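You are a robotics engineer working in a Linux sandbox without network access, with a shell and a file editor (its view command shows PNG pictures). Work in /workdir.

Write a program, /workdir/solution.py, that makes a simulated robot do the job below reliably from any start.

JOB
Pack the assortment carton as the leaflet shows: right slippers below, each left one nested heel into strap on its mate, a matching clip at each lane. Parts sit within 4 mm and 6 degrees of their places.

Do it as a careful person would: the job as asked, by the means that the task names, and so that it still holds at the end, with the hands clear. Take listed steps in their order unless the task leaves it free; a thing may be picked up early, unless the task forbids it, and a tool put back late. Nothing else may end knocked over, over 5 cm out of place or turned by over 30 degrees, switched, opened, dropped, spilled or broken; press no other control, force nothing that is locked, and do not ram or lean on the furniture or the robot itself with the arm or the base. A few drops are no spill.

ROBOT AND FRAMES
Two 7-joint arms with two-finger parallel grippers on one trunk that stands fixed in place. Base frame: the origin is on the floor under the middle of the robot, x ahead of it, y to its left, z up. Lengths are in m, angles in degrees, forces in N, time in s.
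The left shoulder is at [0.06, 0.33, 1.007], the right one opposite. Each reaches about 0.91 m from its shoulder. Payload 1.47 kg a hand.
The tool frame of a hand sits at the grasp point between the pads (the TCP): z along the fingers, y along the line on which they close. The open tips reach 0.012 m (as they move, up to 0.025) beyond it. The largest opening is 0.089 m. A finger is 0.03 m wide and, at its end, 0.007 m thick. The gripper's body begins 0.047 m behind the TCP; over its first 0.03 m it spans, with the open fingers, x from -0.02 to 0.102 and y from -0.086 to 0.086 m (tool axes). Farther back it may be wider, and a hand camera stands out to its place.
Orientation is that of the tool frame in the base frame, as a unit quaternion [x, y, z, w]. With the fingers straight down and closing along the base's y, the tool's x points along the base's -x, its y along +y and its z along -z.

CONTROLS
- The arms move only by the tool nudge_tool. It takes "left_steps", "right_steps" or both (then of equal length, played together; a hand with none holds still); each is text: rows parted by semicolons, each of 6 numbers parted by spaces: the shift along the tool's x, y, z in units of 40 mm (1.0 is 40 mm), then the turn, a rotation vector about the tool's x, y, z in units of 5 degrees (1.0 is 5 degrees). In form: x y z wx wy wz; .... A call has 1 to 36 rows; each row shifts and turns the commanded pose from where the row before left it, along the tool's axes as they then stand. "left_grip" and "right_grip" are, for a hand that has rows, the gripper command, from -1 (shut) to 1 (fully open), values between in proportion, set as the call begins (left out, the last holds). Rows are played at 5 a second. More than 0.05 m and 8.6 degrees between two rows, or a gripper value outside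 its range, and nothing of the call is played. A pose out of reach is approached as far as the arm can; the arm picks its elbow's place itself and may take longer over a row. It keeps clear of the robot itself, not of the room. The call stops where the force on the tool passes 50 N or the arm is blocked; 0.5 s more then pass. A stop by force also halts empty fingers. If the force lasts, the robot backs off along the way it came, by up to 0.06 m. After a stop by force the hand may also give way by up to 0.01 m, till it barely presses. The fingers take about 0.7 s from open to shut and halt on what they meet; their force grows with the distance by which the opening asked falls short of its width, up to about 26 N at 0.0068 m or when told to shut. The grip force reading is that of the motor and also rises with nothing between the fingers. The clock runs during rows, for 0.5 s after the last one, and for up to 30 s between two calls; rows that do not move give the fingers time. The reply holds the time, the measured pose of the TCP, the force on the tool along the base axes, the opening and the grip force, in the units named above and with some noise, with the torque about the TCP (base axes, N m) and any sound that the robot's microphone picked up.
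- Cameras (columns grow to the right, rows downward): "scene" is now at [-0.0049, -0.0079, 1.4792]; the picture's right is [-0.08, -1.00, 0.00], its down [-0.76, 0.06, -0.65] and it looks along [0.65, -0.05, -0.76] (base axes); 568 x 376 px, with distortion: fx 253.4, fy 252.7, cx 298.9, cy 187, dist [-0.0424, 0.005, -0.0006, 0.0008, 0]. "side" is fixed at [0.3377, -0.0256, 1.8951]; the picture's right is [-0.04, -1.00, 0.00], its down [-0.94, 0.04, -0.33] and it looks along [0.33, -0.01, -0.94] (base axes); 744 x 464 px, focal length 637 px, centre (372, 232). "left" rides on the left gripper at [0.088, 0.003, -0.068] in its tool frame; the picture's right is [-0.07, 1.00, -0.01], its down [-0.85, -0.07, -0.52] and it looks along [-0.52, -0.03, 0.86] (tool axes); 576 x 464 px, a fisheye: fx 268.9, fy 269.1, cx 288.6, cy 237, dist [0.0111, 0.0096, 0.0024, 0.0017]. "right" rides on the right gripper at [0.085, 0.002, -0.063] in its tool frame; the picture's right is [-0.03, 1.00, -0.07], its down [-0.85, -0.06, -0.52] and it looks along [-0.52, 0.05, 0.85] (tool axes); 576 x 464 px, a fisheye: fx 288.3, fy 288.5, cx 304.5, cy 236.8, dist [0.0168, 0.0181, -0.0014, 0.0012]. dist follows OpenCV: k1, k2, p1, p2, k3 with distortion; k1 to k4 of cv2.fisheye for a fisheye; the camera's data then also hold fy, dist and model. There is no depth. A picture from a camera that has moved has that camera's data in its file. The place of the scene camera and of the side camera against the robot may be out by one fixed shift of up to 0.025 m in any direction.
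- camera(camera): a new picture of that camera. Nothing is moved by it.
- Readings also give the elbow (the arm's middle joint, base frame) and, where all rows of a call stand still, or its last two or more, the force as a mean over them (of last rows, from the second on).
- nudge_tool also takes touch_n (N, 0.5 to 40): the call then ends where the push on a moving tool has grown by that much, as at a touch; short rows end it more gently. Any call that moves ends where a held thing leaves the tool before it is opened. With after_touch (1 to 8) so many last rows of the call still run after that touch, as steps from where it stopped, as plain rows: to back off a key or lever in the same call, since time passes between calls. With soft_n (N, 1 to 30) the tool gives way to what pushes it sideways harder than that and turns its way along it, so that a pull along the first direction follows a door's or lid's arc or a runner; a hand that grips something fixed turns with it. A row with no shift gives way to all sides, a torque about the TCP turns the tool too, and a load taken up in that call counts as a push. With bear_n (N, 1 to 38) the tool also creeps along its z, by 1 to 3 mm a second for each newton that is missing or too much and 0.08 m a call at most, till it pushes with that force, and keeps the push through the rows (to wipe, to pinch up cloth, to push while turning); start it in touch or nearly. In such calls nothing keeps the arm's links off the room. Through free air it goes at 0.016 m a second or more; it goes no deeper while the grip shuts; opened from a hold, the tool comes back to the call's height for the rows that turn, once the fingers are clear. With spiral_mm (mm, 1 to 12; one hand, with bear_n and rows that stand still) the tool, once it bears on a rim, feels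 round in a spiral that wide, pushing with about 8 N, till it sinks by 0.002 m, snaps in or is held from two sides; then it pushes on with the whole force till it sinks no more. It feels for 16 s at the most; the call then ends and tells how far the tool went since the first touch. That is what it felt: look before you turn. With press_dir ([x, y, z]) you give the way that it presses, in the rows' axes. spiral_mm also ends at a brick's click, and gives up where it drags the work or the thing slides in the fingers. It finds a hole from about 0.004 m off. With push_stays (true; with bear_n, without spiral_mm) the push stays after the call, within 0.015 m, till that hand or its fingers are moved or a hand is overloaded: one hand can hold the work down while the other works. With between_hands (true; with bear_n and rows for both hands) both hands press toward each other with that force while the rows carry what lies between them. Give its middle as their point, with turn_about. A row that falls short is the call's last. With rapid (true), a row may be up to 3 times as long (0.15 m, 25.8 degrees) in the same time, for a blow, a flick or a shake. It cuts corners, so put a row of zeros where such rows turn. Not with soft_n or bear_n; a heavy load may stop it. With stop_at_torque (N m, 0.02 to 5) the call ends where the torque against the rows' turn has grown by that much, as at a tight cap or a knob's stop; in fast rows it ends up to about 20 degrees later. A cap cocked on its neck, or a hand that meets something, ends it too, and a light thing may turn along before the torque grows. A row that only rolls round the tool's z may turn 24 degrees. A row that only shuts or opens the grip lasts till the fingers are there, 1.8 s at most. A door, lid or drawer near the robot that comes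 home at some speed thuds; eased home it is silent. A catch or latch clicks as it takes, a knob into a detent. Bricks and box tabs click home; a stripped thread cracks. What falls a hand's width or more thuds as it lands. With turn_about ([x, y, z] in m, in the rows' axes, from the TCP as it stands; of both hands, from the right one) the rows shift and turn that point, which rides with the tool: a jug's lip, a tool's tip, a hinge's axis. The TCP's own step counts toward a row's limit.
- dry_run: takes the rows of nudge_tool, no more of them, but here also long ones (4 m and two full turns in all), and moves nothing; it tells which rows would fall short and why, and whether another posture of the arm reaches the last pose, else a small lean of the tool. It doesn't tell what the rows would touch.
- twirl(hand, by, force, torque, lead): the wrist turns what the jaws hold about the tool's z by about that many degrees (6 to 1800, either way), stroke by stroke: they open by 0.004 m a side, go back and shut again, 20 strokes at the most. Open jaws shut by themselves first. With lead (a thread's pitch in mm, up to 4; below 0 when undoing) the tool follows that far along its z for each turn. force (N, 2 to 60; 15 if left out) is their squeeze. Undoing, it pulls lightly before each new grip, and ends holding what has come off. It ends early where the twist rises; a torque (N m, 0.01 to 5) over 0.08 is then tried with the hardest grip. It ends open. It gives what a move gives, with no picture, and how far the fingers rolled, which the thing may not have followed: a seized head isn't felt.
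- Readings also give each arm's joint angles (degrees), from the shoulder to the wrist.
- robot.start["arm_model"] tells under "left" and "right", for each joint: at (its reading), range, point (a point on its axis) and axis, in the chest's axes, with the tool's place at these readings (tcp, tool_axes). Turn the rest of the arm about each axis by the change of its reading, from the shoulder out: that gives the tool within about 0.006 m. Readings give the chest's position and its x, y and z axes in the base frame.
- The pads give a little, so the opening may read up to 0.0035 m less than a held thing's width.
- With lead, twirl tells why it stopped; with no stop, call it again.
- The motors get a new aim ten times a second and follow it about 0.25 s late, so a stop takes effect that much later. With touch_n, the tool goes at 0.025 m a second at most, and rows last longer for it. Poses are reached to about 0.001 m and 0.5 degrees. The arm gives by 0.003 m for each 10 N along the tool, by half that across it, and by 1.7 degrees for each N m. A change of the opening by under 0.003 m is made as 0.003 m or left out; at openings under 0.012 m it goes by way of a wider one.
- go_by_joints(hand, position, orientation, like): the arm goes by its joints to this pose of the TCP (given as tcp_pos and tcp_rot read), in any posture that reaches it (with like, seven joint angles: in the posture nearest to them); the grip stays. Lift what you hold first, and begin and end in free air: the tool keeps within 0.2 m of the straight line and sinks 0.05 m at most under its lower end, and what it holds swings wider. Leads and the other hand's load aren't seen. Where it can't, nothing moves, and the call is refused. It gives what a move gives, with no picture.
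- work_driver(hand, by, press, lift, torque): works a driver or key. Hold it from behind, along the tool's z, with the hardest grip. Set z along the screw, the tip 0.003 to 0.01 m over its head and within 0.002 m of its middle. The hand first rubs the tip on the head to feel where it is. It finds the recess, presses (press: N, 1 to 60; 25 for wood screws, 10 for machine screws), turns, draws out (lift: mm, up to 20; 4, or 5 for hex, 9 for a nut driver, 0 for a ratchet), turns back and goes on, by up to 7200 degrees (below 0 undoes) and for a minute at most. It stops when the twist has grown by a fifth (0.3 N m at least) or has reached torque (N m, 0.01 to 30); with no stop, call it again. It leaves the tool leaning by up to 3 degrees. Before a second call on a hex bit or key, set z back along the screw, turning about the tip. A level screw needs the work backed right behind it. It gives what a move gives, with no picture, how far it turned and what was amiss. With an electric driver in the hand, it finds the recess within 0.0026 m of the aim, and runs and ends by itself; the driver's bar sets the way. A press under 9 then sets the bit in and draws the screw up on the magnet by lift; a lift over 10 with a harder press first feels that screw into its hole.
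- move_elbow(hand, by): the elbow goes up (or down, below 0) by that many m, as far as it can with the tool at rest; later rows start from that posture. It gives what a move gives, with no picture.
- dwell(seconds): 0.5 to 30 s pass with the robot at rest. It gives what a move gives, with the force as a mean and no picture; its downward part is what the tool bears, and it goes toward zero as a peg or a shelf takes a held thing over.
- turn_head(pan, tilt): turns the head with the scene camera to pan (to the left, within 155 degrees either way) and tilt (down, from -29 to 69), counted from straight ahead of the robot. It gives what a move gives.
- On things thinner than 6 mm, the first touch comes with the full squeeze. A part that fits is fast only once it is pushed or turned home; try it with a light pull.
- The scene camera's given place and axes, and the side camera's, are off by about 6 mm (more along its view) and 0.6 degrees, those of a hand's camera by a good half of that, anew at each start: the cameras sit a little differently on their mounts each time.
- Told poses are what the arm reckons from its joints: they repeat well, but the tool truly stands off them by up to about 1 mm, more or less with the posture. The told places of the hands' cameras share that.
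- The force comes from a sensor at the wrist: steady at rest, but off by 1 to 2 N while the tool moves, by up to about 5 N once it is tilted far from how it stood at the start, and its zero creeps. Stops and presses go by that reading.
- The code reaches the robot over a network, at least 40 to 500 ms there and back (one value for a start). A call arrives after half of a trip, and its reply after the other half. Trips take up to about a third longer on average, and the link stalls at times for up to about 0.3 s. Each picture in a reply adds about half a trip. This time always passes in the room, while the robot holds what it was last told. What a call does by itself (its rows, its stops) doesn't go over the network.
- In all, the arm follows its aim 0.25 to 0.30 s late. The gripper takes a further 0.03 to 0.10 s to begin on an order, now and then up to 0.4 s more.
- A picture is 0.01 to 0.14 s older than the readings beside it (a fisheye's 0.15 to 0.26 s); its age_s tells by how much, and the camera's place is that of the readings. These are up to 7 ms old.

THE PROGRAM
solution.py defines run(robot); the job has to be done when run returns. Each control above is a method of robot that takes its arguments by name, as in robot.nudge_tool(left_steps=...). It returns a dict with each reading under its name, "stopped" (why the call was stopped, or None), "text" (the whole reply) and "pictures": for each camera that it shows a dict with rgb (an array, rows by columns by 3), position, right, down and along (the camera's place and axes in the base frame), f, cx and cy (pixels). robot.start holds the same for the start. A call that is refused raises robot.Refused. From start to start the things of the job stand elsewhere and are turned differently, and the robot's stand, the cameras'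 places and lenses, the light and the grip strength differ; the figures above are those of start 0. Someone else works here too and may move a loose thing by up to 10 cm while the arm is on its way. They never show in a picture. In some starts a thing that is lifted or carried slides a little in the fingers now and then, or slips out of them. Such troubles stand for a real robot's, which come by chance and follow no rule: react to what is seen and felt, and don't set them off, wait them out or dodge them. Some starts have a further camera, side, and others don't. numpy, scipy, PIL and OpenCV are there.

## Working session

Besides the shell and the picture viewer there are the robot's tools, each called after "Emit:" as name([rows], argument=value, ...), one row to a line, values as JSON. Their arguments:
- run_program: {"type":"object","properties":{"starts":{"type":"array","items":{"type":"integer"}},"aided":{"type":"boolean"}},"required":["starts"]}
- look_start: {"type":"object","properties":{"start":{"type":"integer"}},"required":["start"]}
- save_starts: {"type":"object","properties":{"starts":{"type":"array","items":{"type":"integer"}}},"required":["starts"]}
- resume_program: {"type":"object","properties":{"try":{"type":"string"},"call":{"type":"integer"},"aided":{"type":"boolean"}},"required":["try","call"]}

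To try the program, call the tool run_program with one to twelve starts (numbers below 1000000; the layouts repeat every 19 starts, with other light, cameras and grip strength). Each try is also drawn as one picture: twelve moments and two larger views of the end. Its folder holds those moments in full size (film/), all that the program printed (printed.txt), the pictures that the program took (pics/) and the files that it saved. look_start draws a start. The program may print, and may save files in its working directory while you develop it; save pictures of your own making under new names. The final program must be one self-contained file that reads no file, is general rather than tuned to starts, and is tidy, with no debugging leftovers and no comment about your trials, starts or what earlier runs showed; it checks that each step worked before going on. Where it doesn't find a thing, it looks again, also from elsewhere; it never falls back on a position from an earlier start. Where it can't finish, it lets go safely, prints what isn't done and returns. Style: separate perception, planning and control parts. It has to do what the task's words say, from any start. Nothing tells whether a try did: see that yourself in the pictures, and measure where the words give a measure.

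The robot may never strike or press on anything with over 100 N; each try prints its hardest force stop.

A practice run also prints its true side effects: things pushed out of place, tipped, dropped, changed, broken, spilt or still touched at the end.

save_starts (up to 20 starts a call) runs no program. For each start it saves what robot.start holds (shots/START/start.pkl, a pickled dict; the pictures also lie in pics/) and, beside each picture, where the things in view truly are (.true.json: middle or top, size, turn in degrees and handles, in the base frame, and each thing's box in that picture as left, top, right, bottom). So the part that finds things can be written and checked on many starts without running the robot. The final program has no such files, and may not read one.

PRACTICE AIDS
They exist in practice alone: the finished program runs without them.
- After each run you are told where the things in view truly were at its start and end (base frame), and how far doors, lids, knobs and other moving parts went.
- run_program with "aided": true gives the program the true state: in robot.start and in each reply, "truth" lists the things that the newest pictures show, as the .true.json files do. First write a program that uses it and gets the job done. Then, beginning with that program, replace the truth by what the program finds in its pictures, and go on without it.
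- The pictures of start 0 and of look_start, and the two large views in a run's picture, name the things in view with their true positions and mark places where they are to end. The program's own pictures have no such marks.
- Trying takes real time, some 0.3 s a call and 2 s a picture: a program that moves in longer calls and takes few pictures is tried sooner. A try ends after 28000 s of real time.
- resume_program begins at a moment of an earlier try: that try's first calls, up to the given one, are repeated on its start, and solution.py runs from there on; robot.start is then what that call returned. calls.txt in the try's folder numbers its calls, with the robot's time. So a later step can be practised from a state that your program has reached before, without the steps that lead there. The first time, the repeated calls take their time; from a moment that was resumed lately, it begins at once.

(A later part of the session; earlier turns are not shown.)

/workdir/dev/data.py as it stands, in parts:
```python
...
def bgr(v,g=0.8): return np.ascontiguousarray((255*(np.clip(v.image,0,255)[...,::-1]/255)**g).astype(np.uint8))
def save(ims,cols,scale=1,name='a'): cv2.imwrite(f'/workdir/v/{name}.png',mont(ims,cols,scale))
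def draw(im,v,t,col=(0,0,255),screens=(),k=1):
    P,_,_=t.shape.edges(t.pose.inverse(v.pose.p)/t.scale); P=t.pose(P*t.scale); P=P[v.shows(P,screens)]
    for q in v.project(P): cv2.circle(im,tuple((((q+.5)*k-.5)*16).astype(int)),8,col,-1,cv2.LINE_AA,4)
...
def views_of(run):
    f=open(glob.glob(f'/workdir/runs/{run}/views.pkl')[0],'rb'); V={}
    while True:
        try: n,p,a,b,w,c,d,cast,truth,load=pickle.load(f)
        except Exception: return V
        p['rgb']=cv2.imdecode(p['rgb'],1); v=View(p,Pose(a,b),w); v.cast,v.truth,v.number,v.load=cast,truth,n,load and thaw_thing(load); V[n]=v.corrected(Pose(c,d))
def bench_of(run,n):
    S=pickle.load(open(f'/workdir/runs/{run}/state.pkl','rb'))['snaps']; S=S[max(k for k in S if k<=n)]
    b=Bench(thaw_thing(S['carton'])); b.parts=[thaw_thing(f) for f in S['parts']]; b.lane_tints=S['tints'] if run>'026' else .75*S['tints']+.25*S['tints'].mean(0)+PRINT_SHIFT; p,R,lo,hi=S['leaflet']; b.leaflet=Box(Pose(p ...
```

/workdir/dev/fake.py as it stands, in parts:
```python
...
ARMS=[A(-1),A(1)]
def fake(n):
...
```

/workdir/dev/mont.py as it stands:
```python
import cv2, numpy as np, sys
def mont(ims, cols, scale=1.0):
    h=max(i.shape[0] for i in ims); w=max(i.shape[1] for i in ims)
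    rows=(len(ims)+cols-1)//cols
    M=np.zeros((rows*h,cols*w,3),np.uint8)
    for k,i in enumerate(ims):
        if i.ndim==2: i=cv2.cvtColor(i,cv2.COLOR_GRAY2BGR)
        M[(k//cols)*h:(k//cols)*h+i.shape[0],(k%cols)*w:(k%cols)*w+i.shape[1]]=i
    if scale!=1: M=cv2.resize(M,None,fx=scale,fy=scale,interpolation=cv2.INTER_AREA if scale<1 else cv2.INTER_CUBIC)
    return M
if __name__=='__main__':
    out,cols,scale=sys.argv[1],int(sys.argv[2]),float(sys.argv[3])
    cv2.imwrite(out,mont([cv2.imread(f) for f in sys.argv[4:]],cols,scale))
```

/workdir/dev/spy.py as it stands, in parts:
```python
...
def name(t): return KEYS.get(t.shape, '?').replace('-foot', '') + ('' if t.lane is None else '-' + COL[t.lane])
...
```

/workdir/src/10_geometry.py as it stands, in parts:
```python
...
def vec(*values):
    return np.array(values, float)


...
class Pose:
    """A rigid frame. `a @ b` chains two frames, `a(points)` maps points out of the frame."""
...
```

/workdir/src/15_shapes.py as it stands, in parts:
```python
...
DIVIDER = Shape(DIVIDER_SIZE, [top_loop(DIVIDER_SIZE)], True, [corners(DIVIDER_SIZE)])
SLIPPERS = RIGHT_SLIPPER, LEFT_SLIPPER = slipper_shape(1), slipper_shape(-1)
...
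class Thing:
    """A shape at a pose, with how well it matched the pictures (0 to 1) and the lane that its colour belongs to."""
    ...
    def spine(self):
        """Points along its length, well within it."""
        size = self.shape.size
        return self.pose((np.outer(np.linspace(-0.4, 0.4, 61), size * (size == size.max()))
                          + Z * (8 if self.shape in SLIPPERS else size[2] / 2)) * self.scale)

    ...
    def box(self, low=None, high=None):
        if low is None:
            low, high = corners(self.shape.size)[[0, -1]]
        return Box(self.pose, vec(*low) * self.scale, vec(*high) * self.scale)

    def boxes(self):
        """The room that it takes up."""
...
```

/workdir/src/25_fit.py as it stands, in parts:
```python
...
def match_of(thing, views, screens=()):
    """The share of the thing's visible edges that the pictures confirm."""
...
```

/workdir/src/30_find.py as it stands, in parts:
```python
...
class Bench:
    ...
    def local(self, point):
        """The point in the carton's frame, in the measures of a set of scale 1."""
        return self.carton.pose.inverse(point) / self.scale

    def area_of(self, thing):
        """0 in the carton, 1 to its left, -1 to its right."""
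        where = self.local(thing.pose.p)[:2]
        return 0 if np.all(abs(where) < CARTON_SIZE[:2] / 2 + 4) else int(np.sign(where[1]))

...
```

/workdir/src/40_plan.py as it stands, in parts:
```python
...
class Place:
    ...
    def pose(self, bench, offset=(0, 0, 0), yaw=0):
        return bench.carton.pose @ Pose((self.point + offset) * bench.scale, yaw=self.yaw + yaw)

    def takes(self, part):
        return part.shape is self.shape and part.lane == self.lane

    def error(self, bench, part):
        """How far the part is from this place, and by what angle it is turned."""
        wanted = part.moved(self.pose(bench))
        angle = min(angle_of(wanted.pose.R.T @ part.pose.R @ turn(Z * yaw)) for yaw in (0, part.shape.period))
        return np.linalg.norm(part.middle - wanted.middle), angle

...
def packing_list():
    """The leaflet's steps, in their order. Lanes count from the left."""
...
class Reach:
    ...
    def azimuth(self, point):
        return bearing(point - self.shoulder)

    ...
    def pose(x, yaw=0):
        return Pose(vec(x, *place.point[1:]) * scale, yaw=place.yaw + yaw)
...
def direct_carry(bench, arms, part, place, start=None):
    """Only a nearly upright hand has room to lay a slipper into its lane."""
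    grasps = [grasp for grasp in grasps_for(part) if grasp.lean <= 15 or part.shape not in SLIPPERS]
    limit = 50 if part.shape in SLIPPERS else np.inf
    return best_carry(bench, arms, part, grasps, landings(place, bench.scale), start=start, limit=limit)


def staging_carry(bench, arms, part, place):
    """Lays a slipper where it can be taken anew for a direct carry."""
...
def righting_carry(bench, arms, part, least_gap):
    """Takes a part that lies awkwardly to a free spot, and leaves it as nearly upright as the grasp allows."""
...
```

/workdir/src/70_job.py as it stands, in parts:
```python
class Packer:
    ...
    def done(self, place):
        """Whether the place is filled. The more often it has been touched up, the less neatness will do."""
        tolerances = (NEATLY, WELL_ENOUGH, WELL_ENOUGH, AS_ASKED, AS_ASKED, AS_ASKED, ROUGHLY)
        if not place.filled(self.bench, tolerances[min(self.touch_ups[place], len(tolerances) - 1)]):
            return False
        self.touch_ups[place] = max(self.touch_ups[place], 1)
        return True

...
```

```bash
cd /workdir && ./seg 027_start113 340 1500 150 | grep -v "votes\|carton \|cands\|^0\.[0-9]\|felt\| load \|grip w" | head -230
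```

```text
341|870 track right-white 0.82 [0.1 0.5 0 ] t0 T[0.6 -0.7 -0 ] y0.7 t0
349|893 TROUBLE the part has slipped out of the fingers
350|896 == right slipper 4
367|957 confirm right-white 0.82 [263 -315 23] [-0 -0 1] y-36 T[0.1 -1 0.4] y0.4 t0 3
367|957 == right slipper 4
367|957 carry right shift lean 55 w52 gcost 90 cost 92 [220 -322 -0] 2 t0
369|981 track right-white 0.81 [0.1 0 0 ] t0 T[-0 -1 0.4] y0.4 t0
374|996 TROUBLE the fingers did not find the part
375|998 == right slipper 4
389|1053 confirm right-white 0.81 [288 -319 23] [-0 -0 1] y-39 T[0.1 -1 0.4] y0.6 t0 3
389|1053 == right slipper 4
389|1053 carry right rake lean 40 w0 gcost 73 cost 514 [239 -325 -0] -33 t0
394|1090 == right slipper 4
408|1145 confirm right-white 0.79 [258 -327 23] [-0 -0 1] y-56 T[0.1 -0.8 0.4] y-0.1 t0 3
408|1145 == right slipper 4
408|1145 carry right shift lean 60 w52 gcost 109 cost 152 [262 -339 -0] 1 t0
410|1170 track right-white 0.81 [0.1 0.2 0 ] t0 T[-0 -1.1 0.4] y-0.4 t0
415|1185 TROUBLE the fingers did not find the part
416|1187 == right slipper 4
433|1247 confirm right-white 0.81 [285 -341 23] [-0 -0 1] y-47 T[0.2 -0.5 0.4] y0.1 t0 3
433|1247 == right slipper 4
433|1247 carry right rake lean 40 w0 gcost 68 cost 508 [236 -347 -0] -42 t0
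438|1285 == right slipper 4
452|1337 confirm right-white 0.79 [254 -346 23] [-0 -0 1] y-54 T[0.8 -0.9 0.4] y0.2 t0 3
452|1337 == right slipper 4
452|1337 carry right shift lean 55 w52 gcost 104 cost 107 [217 -356 -0] 0 t0
454|1363 track right-white 0.82 [0 0.1 0 ] t0 T[0.8 -1 0.4] y0.2 t0
459|1377 TROUBLE the fingers did not find the part
460|1379 == right slipper 4
474|1430 confirm right-white 0.81 [281 -361 23] [-0 -0 1] y-46 T[-0 -0.3 0.4] y0.1 t0 3
474|1430 == right slipper 4
474|1430 carry right rake lean 40 w0 gcost 68 cost 506 [232 -367 -0] -41 t0
479|1468 == right slipper 4
494|1520 confirm right-white 0.79 [249 -368 23] [-0 -0 1] y-53 T[0.7 -0.8 0.4] y0.5 t0 3
494|1520 == right slipper 4
494|1520 carry right shift lean 55 w52 gcost 90 cost 97 [211 -397 -0] -2 t0
496|1545 track right-white 0.82 [0.1 0.1 0 ] t0 T[0.5 -0.9 0.4] y0.5 t0
501|1559 TROUBLE the fingers did not find the part
502|1561 == right slipper 4
516|1613 confirm right-white 0.80 [276 -381 23] [-0 -0 1] y-49 T[0.5 -0.7 0.4] y0.2 t0 3
516|1613 == right slipper 4
516|1613 carry right rake lean 40 w0 gcost 57 cost 493 [227 -387 -0] -44 t0
521|1650 == right slipper 4
535|1701 confirm right-white 0.78 [236 -381 23] [-0 -0 1] y-50 T[0.1 -0.8 0.4] y0.5 t0 3
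535|1701 == right slipper 4
535|1701 carry right shift lean 50 w52 gcost 75 cost 78 [196 -388 -0] -3 t0
537|1727 track right-white 0.81 [0.2 -0.2 0 ] t0 T[-0.1 -0.6 0.4] y0.4 t0
540|1736 STOP r5 LEFT w49.1 [0.5 -0.2 1 ] [14 86 -49 44 13 23 39]
548|1756 == right slipper 4
551|1764 carry right put_slipper lean 25 w77 gcost 25 cost 29 [-60 -43 61] 0 t0
553|1768 track right-white 0.29 [-4.8 -0 0 ] t0 T[20.5 4.8 0.4] y21.9 t0
553|1768 TROUBLE the part is not where it should be
553|1768 == right slipper 4
567|1821 confirm right-white 0.83 [210 -382 23] [-0 -0 1] y13 T[1 -1.1 0.4] y-0.1 t0 3
567|1821 == right slipper 4
567|1821 carry right put_slipper lean 20 w77 gcost 20 cost 25 [-60 -43 61] 0 t0
569|1843 track right-white 0.79 [0.2 0.5 0 ] t0 T[0.8 -1.6 0.4] y-0.2 t0
575|1862 SABOTAGE right-white [621 -106 846]
577|1865 TROUBLE the part has slipped out of the fingers
578|1868 == right slipper 4
592|1916 confirm right-white 0.84 [-63 -42 84] [0 -0 1] y-8 T[0.5 -1.6 0.3] y-0.1 t0 3
592|1916 == right slipper 4
592|1916 carry right put_slipper lean 0 w52 gcost 0 cost 2 [-20 -110 4] -90 t0
594|1940 track right-white 0.80 [-0.1 -0 0 ] t0 T[0.5 -1.6 0.3] y-0.1 t0
601|1959 seen m0.79 [-0 0.3 0.7] [-0.7 0 -0 ] T[0.8 -4.9 1.7] y0.4 t1 own t1
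610|1982 track right-white 0.72 [0.7 0.8 -0 ] t0 T[0.2 -1.1 0.1] y0.3 t0
610|1982 at [-52 -0.7 -0 ] 0.1
610|1982 == right slipper 4
615|1994 track right-white 0.78 [0.8 -0.3 -0 ] t0 T[0.2 -0.7 0.1] y-0.1 t0
615|1994 drift [0.8 -0.3] 0.6 [0.8 -0.3] 0.6
617|1996 track right-white 0.77 [-0.2 -0.1 -0 ] t0 T[-0.5 -1.1 0.1] y-0.1 t0
617|1996 drift [-0.2 -0.1] -0.4 [0.6 -0.4] 0.2
619|1999 track right-white 0.78 [-0.2 0.2 -0 ] t0 T[-0.5 -1.3 0.1] y-0.6 t0
619|1999 drift [-0.2 0.2] 0.1 [0.4 -0.3] 0.3
626|2009 track right-white 0.67 [-0.7 -1.2 -0 ] t0 T[0.5 -0.3 0.1] y0.9 t0
626|2009 at [-1.2 0.7 -0 ] -0.5
626|2009 == inspect
630|2016 track right-blue 0.71 [0.3 -0.1 -0 ] t0 T[-0.3 -0 0.2] y-0.3 t0
630|2016 present divider 0.53
630|2016 track right-white 0.62 [0.2 -0.1 -0 ] t0 T[0.3 0 0.2] y0.8 t0
635|2030 present piece 0.75
635|2030 track right-green 0.65 [-0 -0.2 -0 ] t0 T[0.3 -0.6 0.1] y0.4 t0
635|2030 track right-pink 0.69 [0 0.2 -0 ] t0 T[-0.3 -0.2 0.1] y0.3 t0
635|2030 present divider 0.69
635|2030 present divider 0.65
635|2030 present piece 0.66
635|2030 == left slipper 1
638|2038 carry right nest_slipper lean 0 w52 gcost 0 cost 4 [-33 110 21] 90 t0
640|2041 track left-pink 0.81 [-0.3 0.3 0 ] t0 T[-0.4 -1 -0 ] y-0.5 t0
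646|2058 SABOTAGE left-pink [630 -329 869]
647|2059 EXTRA {'heard': 'thud'}
647|2059 TEXT heard: thud [-29 21 34 109 -6 48 44]
648|2061 TROUBLE the part has slipped out of the fingers
648|2061 == left slipper 1
755|2580 == left slipper 1
766|2614 survey -1
left-pink 0.76 [566 -335 735] T[0.2 -1.1 0 ] y0.2 t0
clip-green 0.75 [730 -367 735] T[-0.5 -0.2 0.6] y1.3 t0
clip-white 0.68 [704 -363 735] -
clip-pink 0.68 [534 -228 735] T[0.3 0.9 0.5] y0.3 t0
775|2641 survey 1
left-white 0.83 [920 293 735] T[0.5 -0.8 -0 ] y0.4 t0
left-green 0.68 [785 287 735] T[-0.1 -2.1 -0 ] y-0.1 t0
left-blue 0.67 [667 302 735] T[0.1 -1.9 -0 ] y-0.6 t0
775|2641 == left slipper 1
775|2641 carry right nest_slipper lean 0 w52 gcost 0 cost 4 [-33 110 21] 90 t0
778|2657 track left-pink 0.78 [-0 0.3 -0 ] t0 T[0.2 -1.4 0 ] y0.3 t0
786|2678 seen m0.74 [0 0.6 0.2] [-1.5 -0 -0 ] T[0.8 -7.1 1.9] y-0.4 t2 own t2
800|2708 track left-pink 0.70 [1.5 -1.7 -0 ] t0 T[-0 -1.7 0 ] y-0.1 t0
800|2708 track right-pink 0.65 [-0.4 -0.6 -0 ] t0 T[0.1 -0.4 0.1] y1.0 t0
800|2708 mate [-1.7 1.3 -17 ] 2.5
800|2708 track left-pink 0.70 [0 0 -0] t0 T[-0 -1.7 0 ] y-0.1 t0
800|2708 at [1.7 1.5 -0 ] -0.4
800|2708 == left slipper 2
800|2708 carry left nest_slipper lean 0 w52 gcost 0 cost 0 [-33 37 21] 90 t0
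803|2718 track left-green 0.78 [0.2 -0.3 0 ] t0 T[-0.4 -1.8 -0 ] y0.1 t0
810|2736 seen m0.74 [-0 0.7 1 ] [-1.8 -0 0 ] T[-1.7 -6.9 2.1] y-0.7 t2 own t2
824|2767 track left-green 0.69 [0.7 -2.2 -0 ] t0 T[0.4 -1.9 -0.2] y0.0 t0
824|2767 track right-green 0.61 [-0.8 0.1 -0 ] t0 T[-0.3 -0.9 -0.1] y0.4 t0
824|2767 mate [0.5 0.7 -17 ] 2.0
824|2767 track left-green 0.69 [0 0 -0] t0 T[0.4 -1.9 -0.2] y-0.0 t0
824|2767 at [2.2 0.7 -0 ] 0.5
824|2767 == left slipper 2
824|2767 carry right shift lean 0 w52 gcost 0 cost 0 [-33 37 21] 90 t0
827|2778 track left-green 0.77 [0.7 0.5 0 ] t0 T[-0.4 -2.4 -0.2] y0.4 t0
840|2807 track left-green 0.63 [1.6 -0.3 -0 ] t0 T[0.3 -2.2 0 ] y-0.4 t1
840|2807 track right-green 0.62 [-0.4 -0.2 -0 ] t0 T[0.3 -0.4 0.1] y0.7 t0
840|2807 mate [0.4 1.1 -17 ] 2.7
840|2807 track left-green 0.63 [-0 -0 -0] t0 T[0.3 -2.2 0 ] y-0.4 t1
840|2807 at [0.3 1.6 -0 ] -0.2
840|2807 == left slipper 3
840|2807 carry left nest_slipper lean 0 w52 gcost 0 cost 0 [-33 -37 21] 90 t0
843|2816 track left-blue 0.79 [-0.2 0.1 0 ] t0 T[0.3 -2 -0.1] y-0.5 t0
851|2836 seen m0.74 [0 0.8 0.8] [-2 -0 0] T[-0.3 -6.8 1 ] y-0.8 t2 own t2
865|2867 track left-blue 0.76 [1.4 -1.3 0 ] t0 T[0.1 -1.6 -0.2] y-0.4 t0
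865|2867 track right-blue 0.66 [-0.7 -0.6 -0 ] t0 T[0.1 -0.6 -0.1] y0.5 t0
865|2867 mate [-0.9 0.4 -17 ] 2.0
865|2867 track left-blue 0.76 [0 -0 0] t0 T[0.1 -1.6 -0.2] y-0.4 t0
865|2867 at [1.3 1.4 0 ] -0.1
865|2867 == left slipper 4
865|2867 carry left put_slipper lean 45 w52 gcost 68 cost 76 [5 -43 61] 0 t0
867|2874 track left-white 0.72 [-0.6 1 0 ] t0 T[1.1 -1.9 -0 ] y0.3 t0
874|2894 seen m0.72 [-0 0.6 1.5] [-1.5 0 0 ] T[1.7 -2.5 -0.5] y0.5 t1 own t1
883|2910 track left-white 0.74 [1.9 -2.5 0 ] t0 T[0.4 -0.5 -0.5] y-0.4 t0
883|2910 track right-white 0.71 [-0.1 -0.1 0 ] t0 T[-0.1 -0.1 -0.2] y0.7 t0
883|2910 mate [-1.4 0.6 -17 ] -0.3
883|2910 track left-white 0.74 [0 0 0] t0 T[0.4 -0.5 -0.5] y-0.4 t0
883|2910 at [39.7 65 40.1] -89.2
883|2910 == left slipper 4
883|2910 carry right nest_slipper lean 0 w52 gcost 0 cost 1 [-33 -110 21] 90 t0
886|2921 track left-white 0.77 [0.1 0.7 0 ] t0 T[0.3 -1.2 -0.5] y-0.5 t0
891|2934 SABOTAGE left-white [688 -115 830]
893|2937 TROUBLE the part has slipped out of the fingers
893|2937 == left slipper 4
909|2990 confirm left-white 0.79 [9 -47 83] [-0 -0 1] y-5 T[0.9 -1.7 0.3] y0.3 t0 3
909|2990 == left slipper 4
909|2990 carry right nest_slipper lean 0 w52 gcost 0 cost 1 [-33 -110 21] 90 t0
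911|3013 track left-white 0.73 [-0.2 -0.4 0 ] t0 T[1.1 -1.3 0.3] y0.1 t0
918|3032 seen m0.76 [0 1.1 0.5] [-2.7 -0 -0 ] T[0.6 -6.6 1 ] y-0.4 t2 own t2
932|3062 track left-white 0.67 [2.7 -1.5 -0 ] t0 T[0.2 -1.6 -0.1] y-0.0 t0
932|3062 track right-white 0.73 [0.7 -0.2 -0 ] t0 T[-0.6 -0.6 -0 ] y-0.4 t0
932|3062 mate [-1.6 -0.1 -17 ] -0.2
932|3062 track left-white 0.67 [-0 0 -0] t0 T[0.2 -1.6 -0.1] y0.0 t0
932|3062 at [1.4 2.7 -0 ] -1.6
932|3062 == left slipper 4
932|3062 carry right shift lean 0 w52 gcost 0 cost 0 [-33 -110 21] 90 t0
934|3069 track left-white 0.80 [0.7 0.5 -0 ] t0 T[-0.6 -2.1 -0.1] y0.2 t0
947|3097 track left-white 0.69 [0.3 0.6 -0 ] t0 T[0.1 -1.6 -0.1] y-0.6 t0
947|3097 track right-white 0.76 [-0.2 -0.1 -0 ] t0 T[-0.3 -0.8 0 ] y-0.2 t0
947|3097 mate [-1.7 0.1 -17.1] 0.7
947|3097 track left-white 0.69 [-0 -0 -0] t0 T[0.1 -1.6 -0 ] y-0.7 t0
947|3097 at [-0.6 0.3 -0.1] 0.1
947|3097 == inspect
951|3105 present divider 0.59
951|3105 track right-blue 0.70 [0.2 -0.1 -0 ] t0 T[0.1 -0.3 0.1] y0.4 t0
951|3105 track left-blue 0.73 [-0.3 -0.6 -0 ] t0 T[0.2 -1.2 0.1] y-0.2 t0
951|3105 track right-white 0.70 [0.1 -0.2 -0 ] t0 T[-0.2 -0.5 0.2] y-0.3 t0
951|3105 track left-white 0.73 [-0 0.1 -0 ] t0 T[0.1 -1.8 0.1] y-0.7 t0
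956|3119 present piece 0.79
956|3119 track left-pink 0.75 [0.1 0.4 -0 ] t0 T[0.2 -1.8 -0.1] y-0.1 t1
956|3119 present divider 0.67
956|3119 present divider 0.68
956|3119 track right-pink 0.59 [0.7 0.2 -0 ] t0 T[0.1 -0.9 -0 ] y0.0 t0
956|3119 track left-green 0.70 [-0.1 0.2 0 ] t0 T[0.6 -2 -0.1] y-0.4 t1
956|3119 track right-green 0.64 [0.8 0.1 -0 ] t0 T[-0.7 -0.9 -0 ] y-0.1 t0
956|3119 present piece 0.64
956|3119 == clip 1
956|3119 carry right put_clip lean 5 w10 gcost 15 cost 143 [-139 110 53] 90 t0
959|3129 track clip-pink 0.87 [0 0.2 -0 ] t0 T[0.3 0.7 0.5] y-0.6 t0
962|3135 TROUBLE the fingers met something on their way down
963|3138 == clip 1
977|3182 confirm clip-pink 0.85 [-136 -171 12] [0 0 1] y1 T[0.7 0.4 0.6] y0.2 t0 0
977|3182 == clip 1
977|3182 carry right put_clip lean 0 w10 gcost 26 cost 151 [-139 110 53] 90 t0
979|3196 track clip-pink 0.86 [0 0 -0] t0 T[0.6 0.3 0.6] y-0.5 t0
982|3203 TROUBLE the fingers met something on their way down
983|3205 == clip 1
997|3250 confirm clip-pink 0.85 [-136 -171 12] [0 0 1] y1 T[0.7 0.4 0.6] y-0.1 t0 0
997|3250 == clip 1
1000|3268 carry right put_clip lean 10 w10 gcost 36 cost 170 [-139 110 53] 90 t0
1002|3271 track clip-pink 0.84 [0.1 -0 -0 ] t0 T[0.6 0.5 0.6] y-1.0 t0
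1017|3309 track clip-pink 0.84 [1.8 -0.4 -0 ] t0 T[-0.2 -0.1 -0.2] y-0.3 t0
1017|3309 at [0.4 1.8 -0 ] 0.7
1017|3309 == clip 2
1017|3309 carry right put_clip lean 10 w10 gcost 20 cost 121 [-139 37 53] -90 t0
1019|3314 track clip-green 0.86 [-0.1 -0.3 -0 ] t0 T[-0.4 0.1 0.6] y-0.0 t0
1033|3351 track clip-green 0.84 [0.9 0.5 -0 ] t0 T[-0.2 0.1 -0.2] y0.3 t0
1033|3351 at [0.5 -0.9 -0 ] 0.1
1033|3351 == clip 3
1041|3365 survey -1
clip-white 0.73 [701 -363 735] -
1050|3391 survey 1
1050|3391 == clip 3
1065|3447 confirm clip-blue 0.42 [-146 -134 54] [-1 -0.1 0 ] y-174 T[795 6 231.5] y-83.7 t90 3
1065|3447 confirm clip-blue 0.35 [-135 -38 65] [0.1 0 1 ] y85 T[-412.3 48.5 -767.2] y17.5 t90 None
1083|3516 confirm clip-blue 0.19 [-111 160 57] [-0.1 0.4 0.9] y1 T[-86.5 -815.6 -503.6] y-78.8 t90 2
1106|3602 confirm clip-blue 0.36 [-144 -112 61] [-0.1 -0 1 ] y84 T[-226.7 79.8 -806.3] y18.4 t90 3
1122|3663 confirm clip-blue 0.45 [39 -100 100] [0.5 -0.9 -0.2] y114 T[-482.6 586.5 508.3] y-12.2 t90 3
1131|3699 confirm clip-blue 0.58 [-38 262 7] [0.1 0.2 1 ] y-13 T[-121.3 -781.6 -603.3] y-65.2 t90 None
1155|3788 confirm clip-blue 0.53 [253 -140 48] [1 0.1 0.2] y130 T[-738.1 309.3 -490.3] y-28.4 t90 2
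1155|3788 == clip 3
1160|3810 carry right rake lean 40 w0 gcost 40 cost 192 [192 -141 46] 136 t80
1164|3826 == clip 3
1187|3901 confirm clip-blue 0.49 [253 -140 49] [-1 0.2 0.2] y62 T[648 -272.1 -622.6] y39.6 t90 2
1187|3901 == clip 3
1187|3901 carry right rake lean 40 w0 gcost 40 cost 191 [192 -148 47] 68 t81
1191|3928 == clip 3
1205|3971 confirm clip-blue 0.57 [259 -143 68] [1 0.2 0.1] y-52 T[-816.6 -188.7 461.6] y-26.2 t90 3
1219|4026 confirm clip-blue 0.52 [253 -141 48] [1 -0.1 0.2] y-162 T[-664.4 264.4 -607.8] y83.6 t90 2
1219|4026 == clip 3
```

```bash
cd /workdir && cat dev/data.py && cat > /tmp/t.py <<'E'
import sys; sys.path.insert(0,'/workdir/dev')
from data import *
run='027_start114'; V=views_of(run); b=bench_of(run,274); ims=[]
t=Thing(DIVIDER,b.carton.pose@Pose(vec(-19,-158,5)*b.scale,yaw=179-b.carton.pose.yaw),b.scale)
for n in sorted(k for k in V if k<=274)[-4:]:
    v=V[n]; im=bgr(v); draw(im,v,t,screens=b.boxes()); ims.append(im); print(n,b.local(v.pose.p),match_of(t,[v],b.boxes()))
save(ims,2,1.0)
E
python /tmp/t.py
```

```text
import sys,pickle,glob,json; sys.path.insert(0,'/workdir/dev')
from mont import mont
for f in sorted(glob.glob('/workdir/src/*.py')): exec(compile(open(f).read(),f,'exec'))
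from lay import things
np.set_printoptions(suppress=True,linewidth=200,precision=2)
STARTS=[2,11,18,1,12,14,17]
def data(n):
    D=pickle.load(open(f'/workdir/runs/012_start{n}/data.pkl','rb'))
    return {k:[View(p,Pose(a,b),w) for p,a,b,w in v] for k,v in D.items()}
def bgr(v,g=0.8): return np.ascontiguousarray((255*(np.clip(v.image,0,255)[...,::-1]/255)**g).astype(np.uint8))
def save(ims,cols,scale=1,name='a'): cv2.imwrite(f'/workdir/v/{name}.png',mont(ims,cols,scale))
def draw(im,v,t,col=(0,0,255),screens=(),k=1):
    P,_,_=t.shape.edges(t.pose.inverse(v.pose.p)/t.scale); P=t.pose(P*t.scale); P=P[v.shows(P,screens)]
    for q in v.project(P): cv2.circle(im,tuple((((q+.5)*k-.5)*16).astype(int)),8,col,-1,cv2.LINE_AA,4)
def rv(R): return Rotation.from_matrix(R).as_rotvec(degrees=True)
def cal(n):
    C=pickle.load(open('/workdir/dev/cal.pkl','rb')); D=data(n)
    return {s:Thing(CARTON,Pose(*C[n,s][:2]),C[n,s][2]) for s in ('left','right') if (n,s) in C},{k:[v.corrected(Pose(*C[n,k[0]][3:])) for v in V] for k,V in D.items() if (n,k[0]) in C}
def crop(v,ts,c=None,r=150,k=2,screens=(),g=.8):
    im=cv2.resize(bgr(v,g),None,fx=k,fy=k,interpolation=cv2.INTER_CUBIC)
    for t in ts: draw(im,v,t,k=k,screens=screens)
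    q=v.project(ts[0].at(0,0,ts[0].shape.size[2]*.7) if c is None else c)*k
    return cv2.getRectSubPix(im,(int(2*r*k),int(2*r*k)),tuple(np.round(q)+.5))
NAMES={END_PIECE:'piece',DIVIDER:'divider',RIGHT_SLIPPER:'right-foot',LEFT_SLIPPER:'left-foot',CLIP:'clip'}
def judge(f,T):
    key='slipper' if 'foot' in NAMES[f.shape] else NAMES[f.shape]; c=f.at(0,0,f.shape.size[2]/2)
    t=min([t for t in T if key in t['name']],key=lambda t:np.linalg.norm(vec(*t['centre'])*1e3-c),default=None)
    if t is None or np.linalg.norm(vec(*t['centre'])*1e3-c)>25: return None,'?%.2f(%d,%d)'%(f.match,c[0],c[1])
    e=(c-vec(*t['centre'])*1e3)@f.pose.R
    return t,'%.2f[%.1f %.1f %.1f|%.1f]%s'%(f.match,*e,wrap(f.pose.yaw-t['yaw'],f.shape.period),'' if NAMES[f.shape] in t['name'] else 'FOOT')
exec(open('/workdir/dev/spy.py').read().replace("open('log.txt', 'w')","sys.stdout"))

def views_of(run):
    f=open(glob.glob(f'/workdir/runs/{run}/views.pkl')[0],'rb'); V={}
    while True:
        try: n,p,a,b,w,c,d,cast,truth,load=pickle.load(f)
        except Exception: return V
        p['rgb']=cv2.imdecode(p['rgb'],1); v=View(p,Pose(a,b),w); v.cast,v.truth,v.number,v.load=cast,truth,n,load and thaw_thing(load); V[n]=v.corrected(Pose(c,d))
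def bench_of(run,n):
    S=pickle.load(open(f'/workdir/runs/{run}/state.pkl','rb'))['snaps']; S=S[max(k for k in S if k<=n)]
    b=Bench(thaw_thing(S['carton'])); b.parts=[thaw_thing(f) for f in S['parts']]; b.lane_tints=S['tints'] if run>'026' else .75*S['tints']+.25*S['tints'].mean(0)+PRINT_SHIFT; p,R,lo,hi=S['leaflet']; b.leaflet=Box(Pose(p,R),lo,hi); thaw_more(b,S); return b
268 [-105.6  111.9  259. ] 0.0
270 [-18.4  -7.  259.2] 0.0
272 [ 93.9  92.2 264.9] 0.0
274 [  5.9 203.  257.9] 0.0
```

View /workdir/v/a.png

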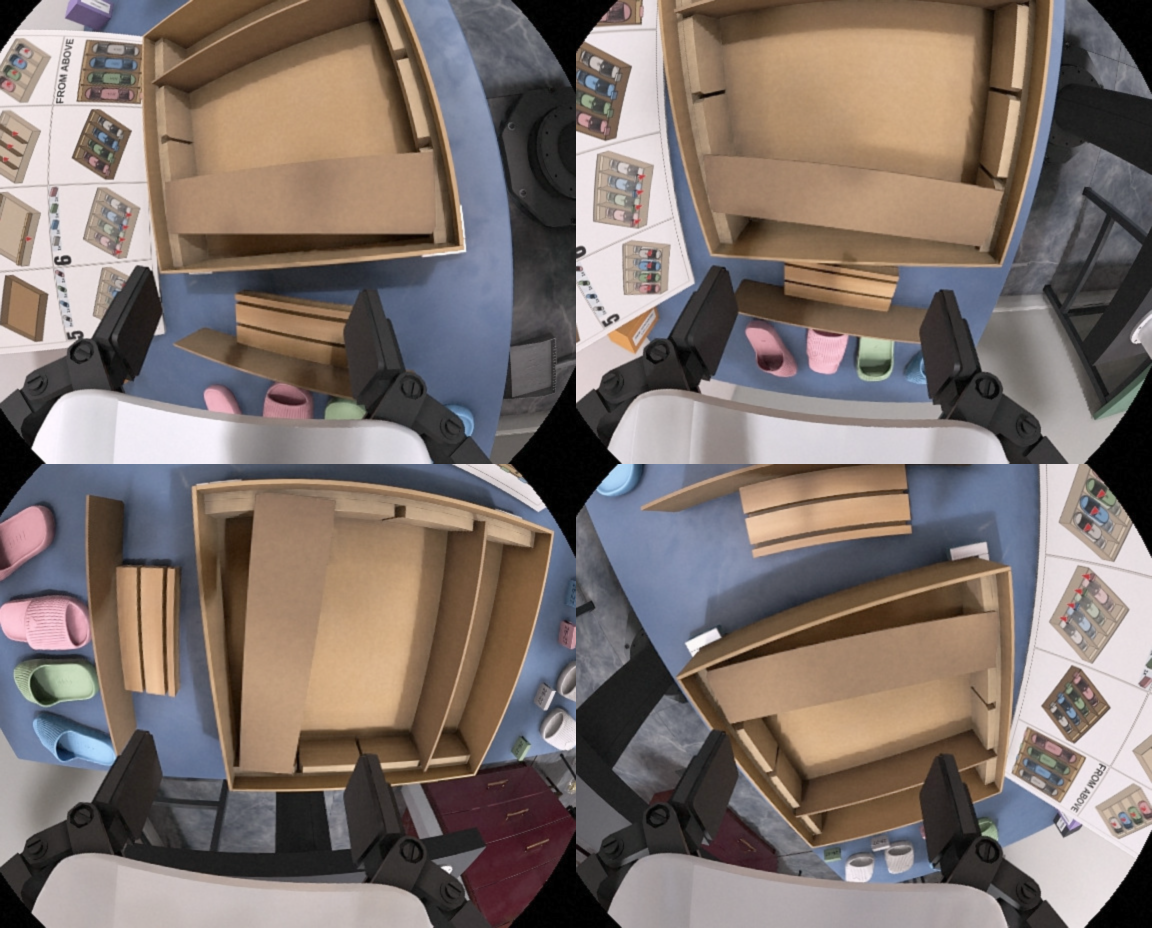

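```bash
cd /workdir && ./seg 027_start113 335 376 170 | grep -v "^0\.[0-4]"; ./seg 027_start113 648 660 150; grep -h -A7 "carry .* shift lean [3-6]" runs/02[0-6]*/log.txt | grep "carry\|grip\|TROUBLE\|felt\|STOP" | cut -c1-140 | head -50
```

```text
339|864 track right-blue 0.71 [-0.1 -0.1 -0 ] t0 T[0.3 -0.8 0.1] y0.1 t0
339|864 at [-0.1 0.1 -0 ] 0.5
339|864 == right slipper 4
339|864 carry right shift lean 55 w52 gcost 130 cost 142 [224 -327 0] 2 t0
341|870 track right-white 0.82 [0.1 0.5 0 ] t0 T[0.6 -0.7 -0 ] y0.7 t0
345|882 grip w44.9/8 [-1 86 -12 34 -34 10 53] twist -14 slack 6
349|893 TROUBLE the part has slipped out of the fingers
350|896 == right slipper 4
359|919 cands right-white
0.84 [263 -315 23] t1 T[0.1 -1.2 0.1] y0.3 t0
0.52 [268 -318 2] t142 T[-8.1 0.1 -20.9] y-178.5 t0
0.50 [262 -315 -4] t178 T[-0.2 -1.2 -27.3] y-180.0 t0
367|957 cands right-white
0.82 [263 -315 23] t1 T[-0.1 -1.1 0.6] y0.4 t0
0.53 [263 -315 -4] t179 T[-0.5 -0.6 -27.2] y-180.0 t0
367|957 confirm right-white 0.82 [263 -315 23] [-0 -0 1] y-36 T[0.1 -1 0.4] y0.4 t0 3
367|957 == right slipper 4
367|957 carry right shift lean 55 w52 gcost 90 cost 92 [220 -322 -0] 2 t0
369|981 track right-white 0.81 [0.1 0 0 ] t0 T[-0 -1 0.4] y0.4 t0
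373|993 grip w41.3/0 [6 83 -24 45 1 1 17] twist 2 slack 13
374|996 TROUBLE the fingers did not find the part
375|998 == right slipper 4
648|2061 TROUBLE the part has slipped out of the fingers
648|2061 == left slipper 1
654|2075 cands left-pink
0.72 [-93 -275 23] t0X T[-0.1 -1.1 0.3] y0.4 t0
0.47 [-96 -275 -4] t169X T[-1.9 -0.7 -27.6] y-178.8 t0
0.47 [-91 -274 -1] t161X T[6.2 -1.8 -22.8] y-176.0 t0
660|2106 cands left-pink
0.81 [-93 -275 23] t0X T[0 -1.1 0 ] y0.2 t0
0.52 [-93 -275 -3] t179X T[-0.3 -0.9 -26.2] y-179.7 t0
0.37 [-89 -272 -3] t162X T[-5 -1.6 -26 ] y2.0 t0
213|486 carry left shift lean 35 gcost 0 cost 0 [0. -72. 4.] 0
218|499 grip w4.4/24 [47. 55. -11. 74. -26. 24. 59.] twist 32 slack 64
226|511 carry right shift lean 35 gcost 0 cost 0 [0. -72. 4.] 0
232|528 grip w6.9/26 [30. 33. -16. 112. -67. 5. 91.] twist -25 slack 217
233|530 felt [1.9 -0.7 -2.3] [-0.7 1.1 0.6] 0 False
234|532 felt [6.1 -0. -5.6] [0.4 0.2 0.3] 0 False
240|540 carry right shift lean 30 gcost 5 cost 5 [0. -72. 4.] 0
245|551 grip w5.3/25 [20. 34. -3. 107. -45. 16. 65.] twist -24 slack 182
247|554 felt [2.4 -0.4 -2.5] [0.1 0. 0.1] 0 False
253|562 carry right shift lean 35 gcost 0 cost 0 [0. -72. 4.] 0
258|574 grip w5.3/24 [26. 34. -11. 110. -59. 10. 80.] twist -23 slack 202
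260|576 felt [2.3 -0.3 -2.9] [0.4 0.2 0.2] 0 False
167|365 carry right shift lean 35 gcost 0 cost 0 [0. -73. 4.] 180
173|381 grip w3.2/25 [44. 37. -25. 117. 3. -7. 28.] twist -22 slack 206
174|382 felt [3.6 -0.7 -4.8] [0.5 1.4 0.3] 0 False
175|384 felt [7.8 -0.8 -8.9] [0.5 0.6 0.1] 0 False
204|442 carry right shift lean 35 gcost 0 cost 0 [0. 0. 4.] 180
209|454 grip w3.2/25 [32. 40. -11. 102. -47. 7. 73.] twist -27 slack 164
211|456 felt [3.6 -0.6 -4.6] [0.3 0.5 0.1] 0 False
321|696 carry right shift lean 60 gcost 86 cost 86 [217. -261. 0.] 4
327|716 grip w46.3/4 [2. 85. -18. 35. -50. 7. 68.] twist -9 slack 8
331|726 carry right put_slipper lean 30 gcost 30 cost 33 [-62. -44. 63.] 0
333|735 TROUBLE the part is not where it should be
189|496 carry right shift lean 5 gcost 13 cost 18 [-29. 111. 4.] -90
196|519 grip w37.2/26 [23. 68. 4. 42. 4. 72. -57.] twist 54 slack 10
265|696 carry left shift lean 55 gcost 66 cost 88 [136. 356. 0.] 178
272|734 grip w35.9/25 [35. 88. -54. 45. 12. 19. 51.] twist 26 slack 12
277|747 carry left put_slipper lean 30 gcost 30 cost 30 [-60. -31. 61.] 180
283|776 grip w0.0/22 [18. 70. -10. 49. -10. 32. 9.] twist -4 slack 18
284|779 TROUBLE the fingers did not find the part
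237|559 carry right shift lean 60 gcost 71 cost 74 [189. -412. -0.] -6
243|580 grip w37.1/21 [-12. 87. 15. 38. 25. -4. -48.] twist 11 slack 7
246|587 felt [1.5 0.2 -0. ] [0.2 -0. 0.1] 1 False
249|593 carry right put_slipper lean 30 gcost 32 cost 64 [-60. -42. 61.] 0
255|613 grip w35.5/26 [8. 80. -42. 41. 38. 39. -7.] twist -0 slack 10
372|890 carry right shift lean 5 gcost 13 cost 13 [-21. -36. 4.] -90
378|906 grip w36.8/24 [7. 62. 21. 55. -13. 68. -69.] twist 72 slack 25
381|909 felt [0.2 -0.1 -0.4] [0.1 -0.3 -0.2] 1 False
219|468 carry left shift lean 5 gcost 55 cost 61 [32. 107. 4.] -90
225|483 grip w44.8/1 [16. 71. 18. 39. -16. 63. -65.] twist -69 slack 7
234|497 carry left put_slipper lean 35 gcost 35 cost 55 [-58. -30. 59.] 180
284|611 carry right shift lean 55 gcost 86 cost 89 [210. -377. 0.] -3
290|640 grip w38.8/21 [-7. 85. -4. 34. -48. 11. 52.] twist -7 slack 7
295|651 carry right put_slipper lean 30 gcost 30 cost 42 [-58. -42. 59.] 0
297|668 TROUBLE the part is not where it should be
308|649 carry right shift lean 55 gcost 66 cost 68 [222. -307. -0.] 0
314|675 grip w42.8/16 [6. 82. -32. 43. -26. 17. 67.] twist -22 slack 12
319|686 carry right put_slipper lean 25 gcost 25 cost 29 [-63. -44. 64.] 0
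325|711 grip w42.3/17 [-11. 72. 14. 44. -38. 46. 22.] twist 0 slack 13
446|1214 carry left shift lean 60 w51 gcost 97 cost 278 [40. 188. -4.] -53 t23
```

```bash
cd /workdir && cat dev/fake.py; cat /tmp/fake_v2.txt | cut -c1-260 | head -24; cat dev/t9.py; cat resume
```

```text
from data import *
class A:
    def __init__(s,sign): s.sign=sign; s.reach=Reach(sign); s.side='left' if sign>0 else 'right'
ARMS=[A(-1),A(1)]
def fake(n):
    T=things(n); e=[t for t in T if 'piece' in t['name']]; d=[t for t in T if 'divider' in t['name']]
    s=max(e[0]['size'])/0.290; table=e[0]['centre'][2]*1e3-23*s
    y=500*(max(t['centre'][1] for t in e)+min(t['centre'][1] for t in d))
    b=Bench(Thing(CARTON,Pose((698,y,table)),s)); b.leaflet=Box(Pose((940,y-150,table+66),np.c_[vec(0,-1,0),vec(.55,0,.835),vec(-.835,0,.55)]),(-390,-75,-12),(68,270,2))
    for t in T:
        for shape,k in KEYS.items():
            if k in t['name']:
                p=Thing(shape,Pose(vec(*t['centre'])*1e3-Z*shape.size[2]*s/2,yaw=t['yaw']),s,1); p.lane=next((i for i,c in enumerate(COL) if c in t['name']),None); b.parts.append(p)
    return b
if __name__=='__main__':
  for n in map(int,sys.argv[1:]):
    b=fake(n); out=[]; done=[]
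    for place in packing_list():
        c=[p for p in b.parts if place.takes(p) and p not in done]
        if not c: continue
        part=min(c,key=lambda p:place.error(b,p)[0]); done.append(part)
        for k in range(4):
            carry=direct_carry(b,ARMS,part,place) or (staging_carry(b,ARMS,part,place) if part.shape in SLIPPERS else None)
            if carry or part.shape not in SLIPPERS: break
            d=dragging_carry(b,ARMS[b.area_of(part)>0],part)
            if not d: break
            g=b.carton.pose@d.goal; out.append('drag l%d c%d'%(d.grasp.lean,d.cost)); part.pose=g
        if not carry: out.append('NONE %s%s y%d'%(name(part),part.pose.p[:2].round(),part.pose.yaw))
        elif carry.goal.p[2]>56: out.append('%s%d/%d'%('T' if carry.grasp.width>70 else 'S',carry.grasp.lean,carry.cost))
        elif carry.cost>60: out.append('%s l%d c%d'%(name(part),carry.grasp.lean,carry.cost))
        part.pose=place.pose(b)
    print(n,'%.3f'%b.scale,*out,sep='|')
0|1.000|T10/53
1|0.983|drag l40 c67|T0/18
2|1.028|piece l0 c145|NONE right-white[ 925. -391.] y-33|T25/29
3|0.983|S45/86
4|0.986|T25/60|T45/72
5|1.003|piece l0 c87|T40/74
6|1.007|T30/50|drag l55 c83|T30/39|T20/23|T5/18
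7|1.024|T35/69|T45/64
8|1.024|T40/72|T35/42
9|0.983|T30/72|T25/39
10|0.993|T45/78|T35/50|T10/19
11|0.972|T35/62|drag l55 c83|T30/50|T10/17
12|0.990|T0/15|T30/55|T0/17|T25/32
13|1.041|T35/45|drag l55 c63|T25/32|T10/23|T5/18
14|1.014|T35/75|S0/23|T30/41
15|1.045|piece l0 c65|T25/34|S45/80
16|1.031|T40/68|T40/55
17|0.990|S45/104|T0/14|S45/77|T15/18
18|1.003|drag l60 c97|T30/43|S45/80
import sys; sys.path.insert(0,'/workdir/dev')
from fake import *
rng=np.random.default_rng(int(sys.argv[1])); PL=packing_list()
def state(n,k):
    b=fake(n); done=[]
    for part in b.parts:
        if part.shape is not DIVIDER: b.spots += [np.r_[p[:2], b.table] for p in part.spine[10::20]]
        elif part.lowest>b.table+2: b.fixtures.append(part.box((-85,-13.5,-5),(85,13.5,15)))
    for i,place in enumerate(PL):
        part=min([p for p in b.parts if place.takes(p) and p not in done],key=lambda p:place.error(b,p)[0]); done.append(part)
        if i==k: return b,part,place
        part.pose=place.pose(b)
def lay(b,part,tip,inside):
    for _ in range(2000):
        t=part.moved(Pose(R=turn(Z*(rng.uniform(0,360)))@tip)); spot=b.carton.at(rng.uniform(-150,110),rng.uniform(-100,100) if inside else rng.choice([-1,1])*rng.uniform(170,420),FLOOR*inside)
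        t=part.moved(t.pose.shifted(spot-np.r_[t.middle[:2],t.lowest]))
        if min(x.distance(t.pose(np.concatenate([dotted(closed(s[np.random.permutation(len(s))[:30]]),4)[0] for s in t.shape.solids]))).min() for x in b.boxes(part)+b.fixtures)>2: part.pose=t.pose; return True
CASES=dict(piece=(0,turn(90*X),0),pieceIn=(0,turn(90*X),1),div=(2,turn(90*X),0),side=(6,turn(90*Y),0),down=(6,turn(18*X)@turn(180*Y),0),clip=(14,turn(90*X),0),clipup=(14,turn(180*X),0),clipend=(14,turn(90*Y),0))
for nm in sys.argv[2:]:
    k,tip,inside=CASES[nm]; out=[]; t0=time.time()
    for i in range(10):
        b,part,place=state(int(rng.integers(3,19)),k)
        if not lay(b,part,tip,inside): continue
        P=Packer.__new__(Packer); P.bench,P.arms,P.places=b,ARMS,PL
        c,put=next((o for o in P.options(place,part) if o[0]),(None,None))
        out.append('%s%s w%d l%d t%d c%d'%(put.__name__[:5] if put else 'rake%s'%((b.carton.pose@c.goal).p-part.pose.p)[:2].round(),'H%d'%wrap(c.goal.yaw,180) if c.onward else '',c.grasp.width,c.grasp.lean,c.goal.tilt,c.cost) if c else 'NONE %s y%d'%(b.local(part.middle)[:2].round(),part.pose.yaw))
    print(nm,'%.0fs'%((time.time()-t0)/10),*out,sep=' | ')
#!/bin/bash
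# ./resume runs/013_start17 172 [extra.py]  -> solution.py that goes on from that snapshot (extra may redefine test(P))
cd /workdir
python - "$1" "$2" > /tmp/res.py <<'PY'
import pickle, sys, base64
S = pickle.load(open(sys.argv[1] + '/state.pkl', 'rb'))['snaps']; n = int(sys.argv[2])
k = max(k for k in S if k <= n)
if sys.argv[1] < 'runs/026': t = S[k]['tints']; S[k]['tints'] = .75*t + .25*t.mean(0) + (-.03, .04)
print('import base64\nSNAP = pickle.loads(base64.b64decode(%r)); STATE["n"] = %d' % (base64.b64encode(pickle.dumps(S[k])), n))
PY
./build dev "/tmp/res.py dev/thaw.py $3"
```

```bash
cd /workdir && cp -r src old/src_v3 && cat dev/thaw.py && cat > /tmp/t.py <<'E'
import sys; sys.path.insert(0,'/workdir/dev')
from fake import *
PL=packing_list()
for n in (1,2,6,11,13,18):
    b=fake(n); done=[]
    for part in b.parts:
        if part.shape is not DIVIDER: b.spots += [np.r_[p[:2], b.table] for p in part.spine[10::20]]
        elif part.lowest>b.table+2: b.fixtures.append(part.box((-85,-13.5,-5),(85,13.5,15)))
    for place in PL[:13]:
        part=min([p for p in b.parts if place.takes(p) and p not in done],key=lambda p:place.error(b,p)[0]); done.append(part)
        if part.shape in SLIPPERS and not (direct_carry(b,ARMS,part,place) or staging_carry(b,ARMS,part,place)):
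            arm=ARMS[b.area_of(part)>0]
            c=righting_carry(b,ARMS,part,0)
            print(n,name(part),part.pose.p[:2].round(),'y%.0f'%part.pose.yaw,'az %.0f dist %.0f'%(arm.reach.azimuth(part.pose.p),np.linalg.norm((part.pose.p-arm.reach.shoulder)[:2])), c and ('w%d l%d c%d gc%d t%d'%(c.grasp.width,c.grasp.lean,c.cost,c.grasp.cost,c.goal.tilt),c.grasp.local.p.round()))
            print('    near',[(name(o),(o.middle-part.middle)[:2].round().tolist(),round(o.pose.yaw)) for o in b.parts if o is not part and np.linalg.norm(o.middle-part.middle)<190])
        part.pose=place.pose(b)
E
python /tmp/t.py
```

```text
def test(P):
    P.pack()
def run(robot):
    robot = Spy(robot); P = Packer(robot)
    b = P.bench = Bench(thaw_thing(SNAP['carton'])); b.parts = [thaw_thing(f) for f in SNAP['parts']]; b.lane_tints = SNAP['tints']; thaw_more(b, SNAP)
    p, R, lo, hi = SNAP['leaflet']; b.leaflet = Box(Pose(p, R), lo, hi)
    for a in P.arms:
        mp, mR, ep, eR, a.cast = SNAP['arms'][a.side]; a.mount, a.mount_error = Pose(mp, mR), Pose(ep, eR)
    try: test(P)
    except Trouble as t: note('STOPPED', t)
    verdict(P)
1 right-green [873. 260.] y-45 az -5 dist 816 ('w49 l30 c103 gc41 t19', array([  0., -62.,  29.]))
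    near [('left-pink', [-100.0, 55.0], 174)]
2 right-white [ 925. -391.] y-33 az -4 dist 867 None
    near [('clip-pink', [-156.0, -7.0], 11)]
6 right-blue [891. 192.] y-162 az -9 dist 842 None
    near [('left-blue', [-94.0, 39.0], -9)]
11 right-blue [ 915. -463.] y-35 az -9 dist 865 None
    near [('left-pink', [-142.0, 3.0], -9), ('clip-blue', [-77.0, 89.0], 15)]
13 right-white [ 896. -485.] y-32 az -11 dist 850 None
    near [('clip-pink', [-179.0, -3.0], 2), ('clip-blue', [-130.0, 12.0], -6)]
18 right-white [ 917. -412.] y-46 az -5 dist 861 None
    near []
```

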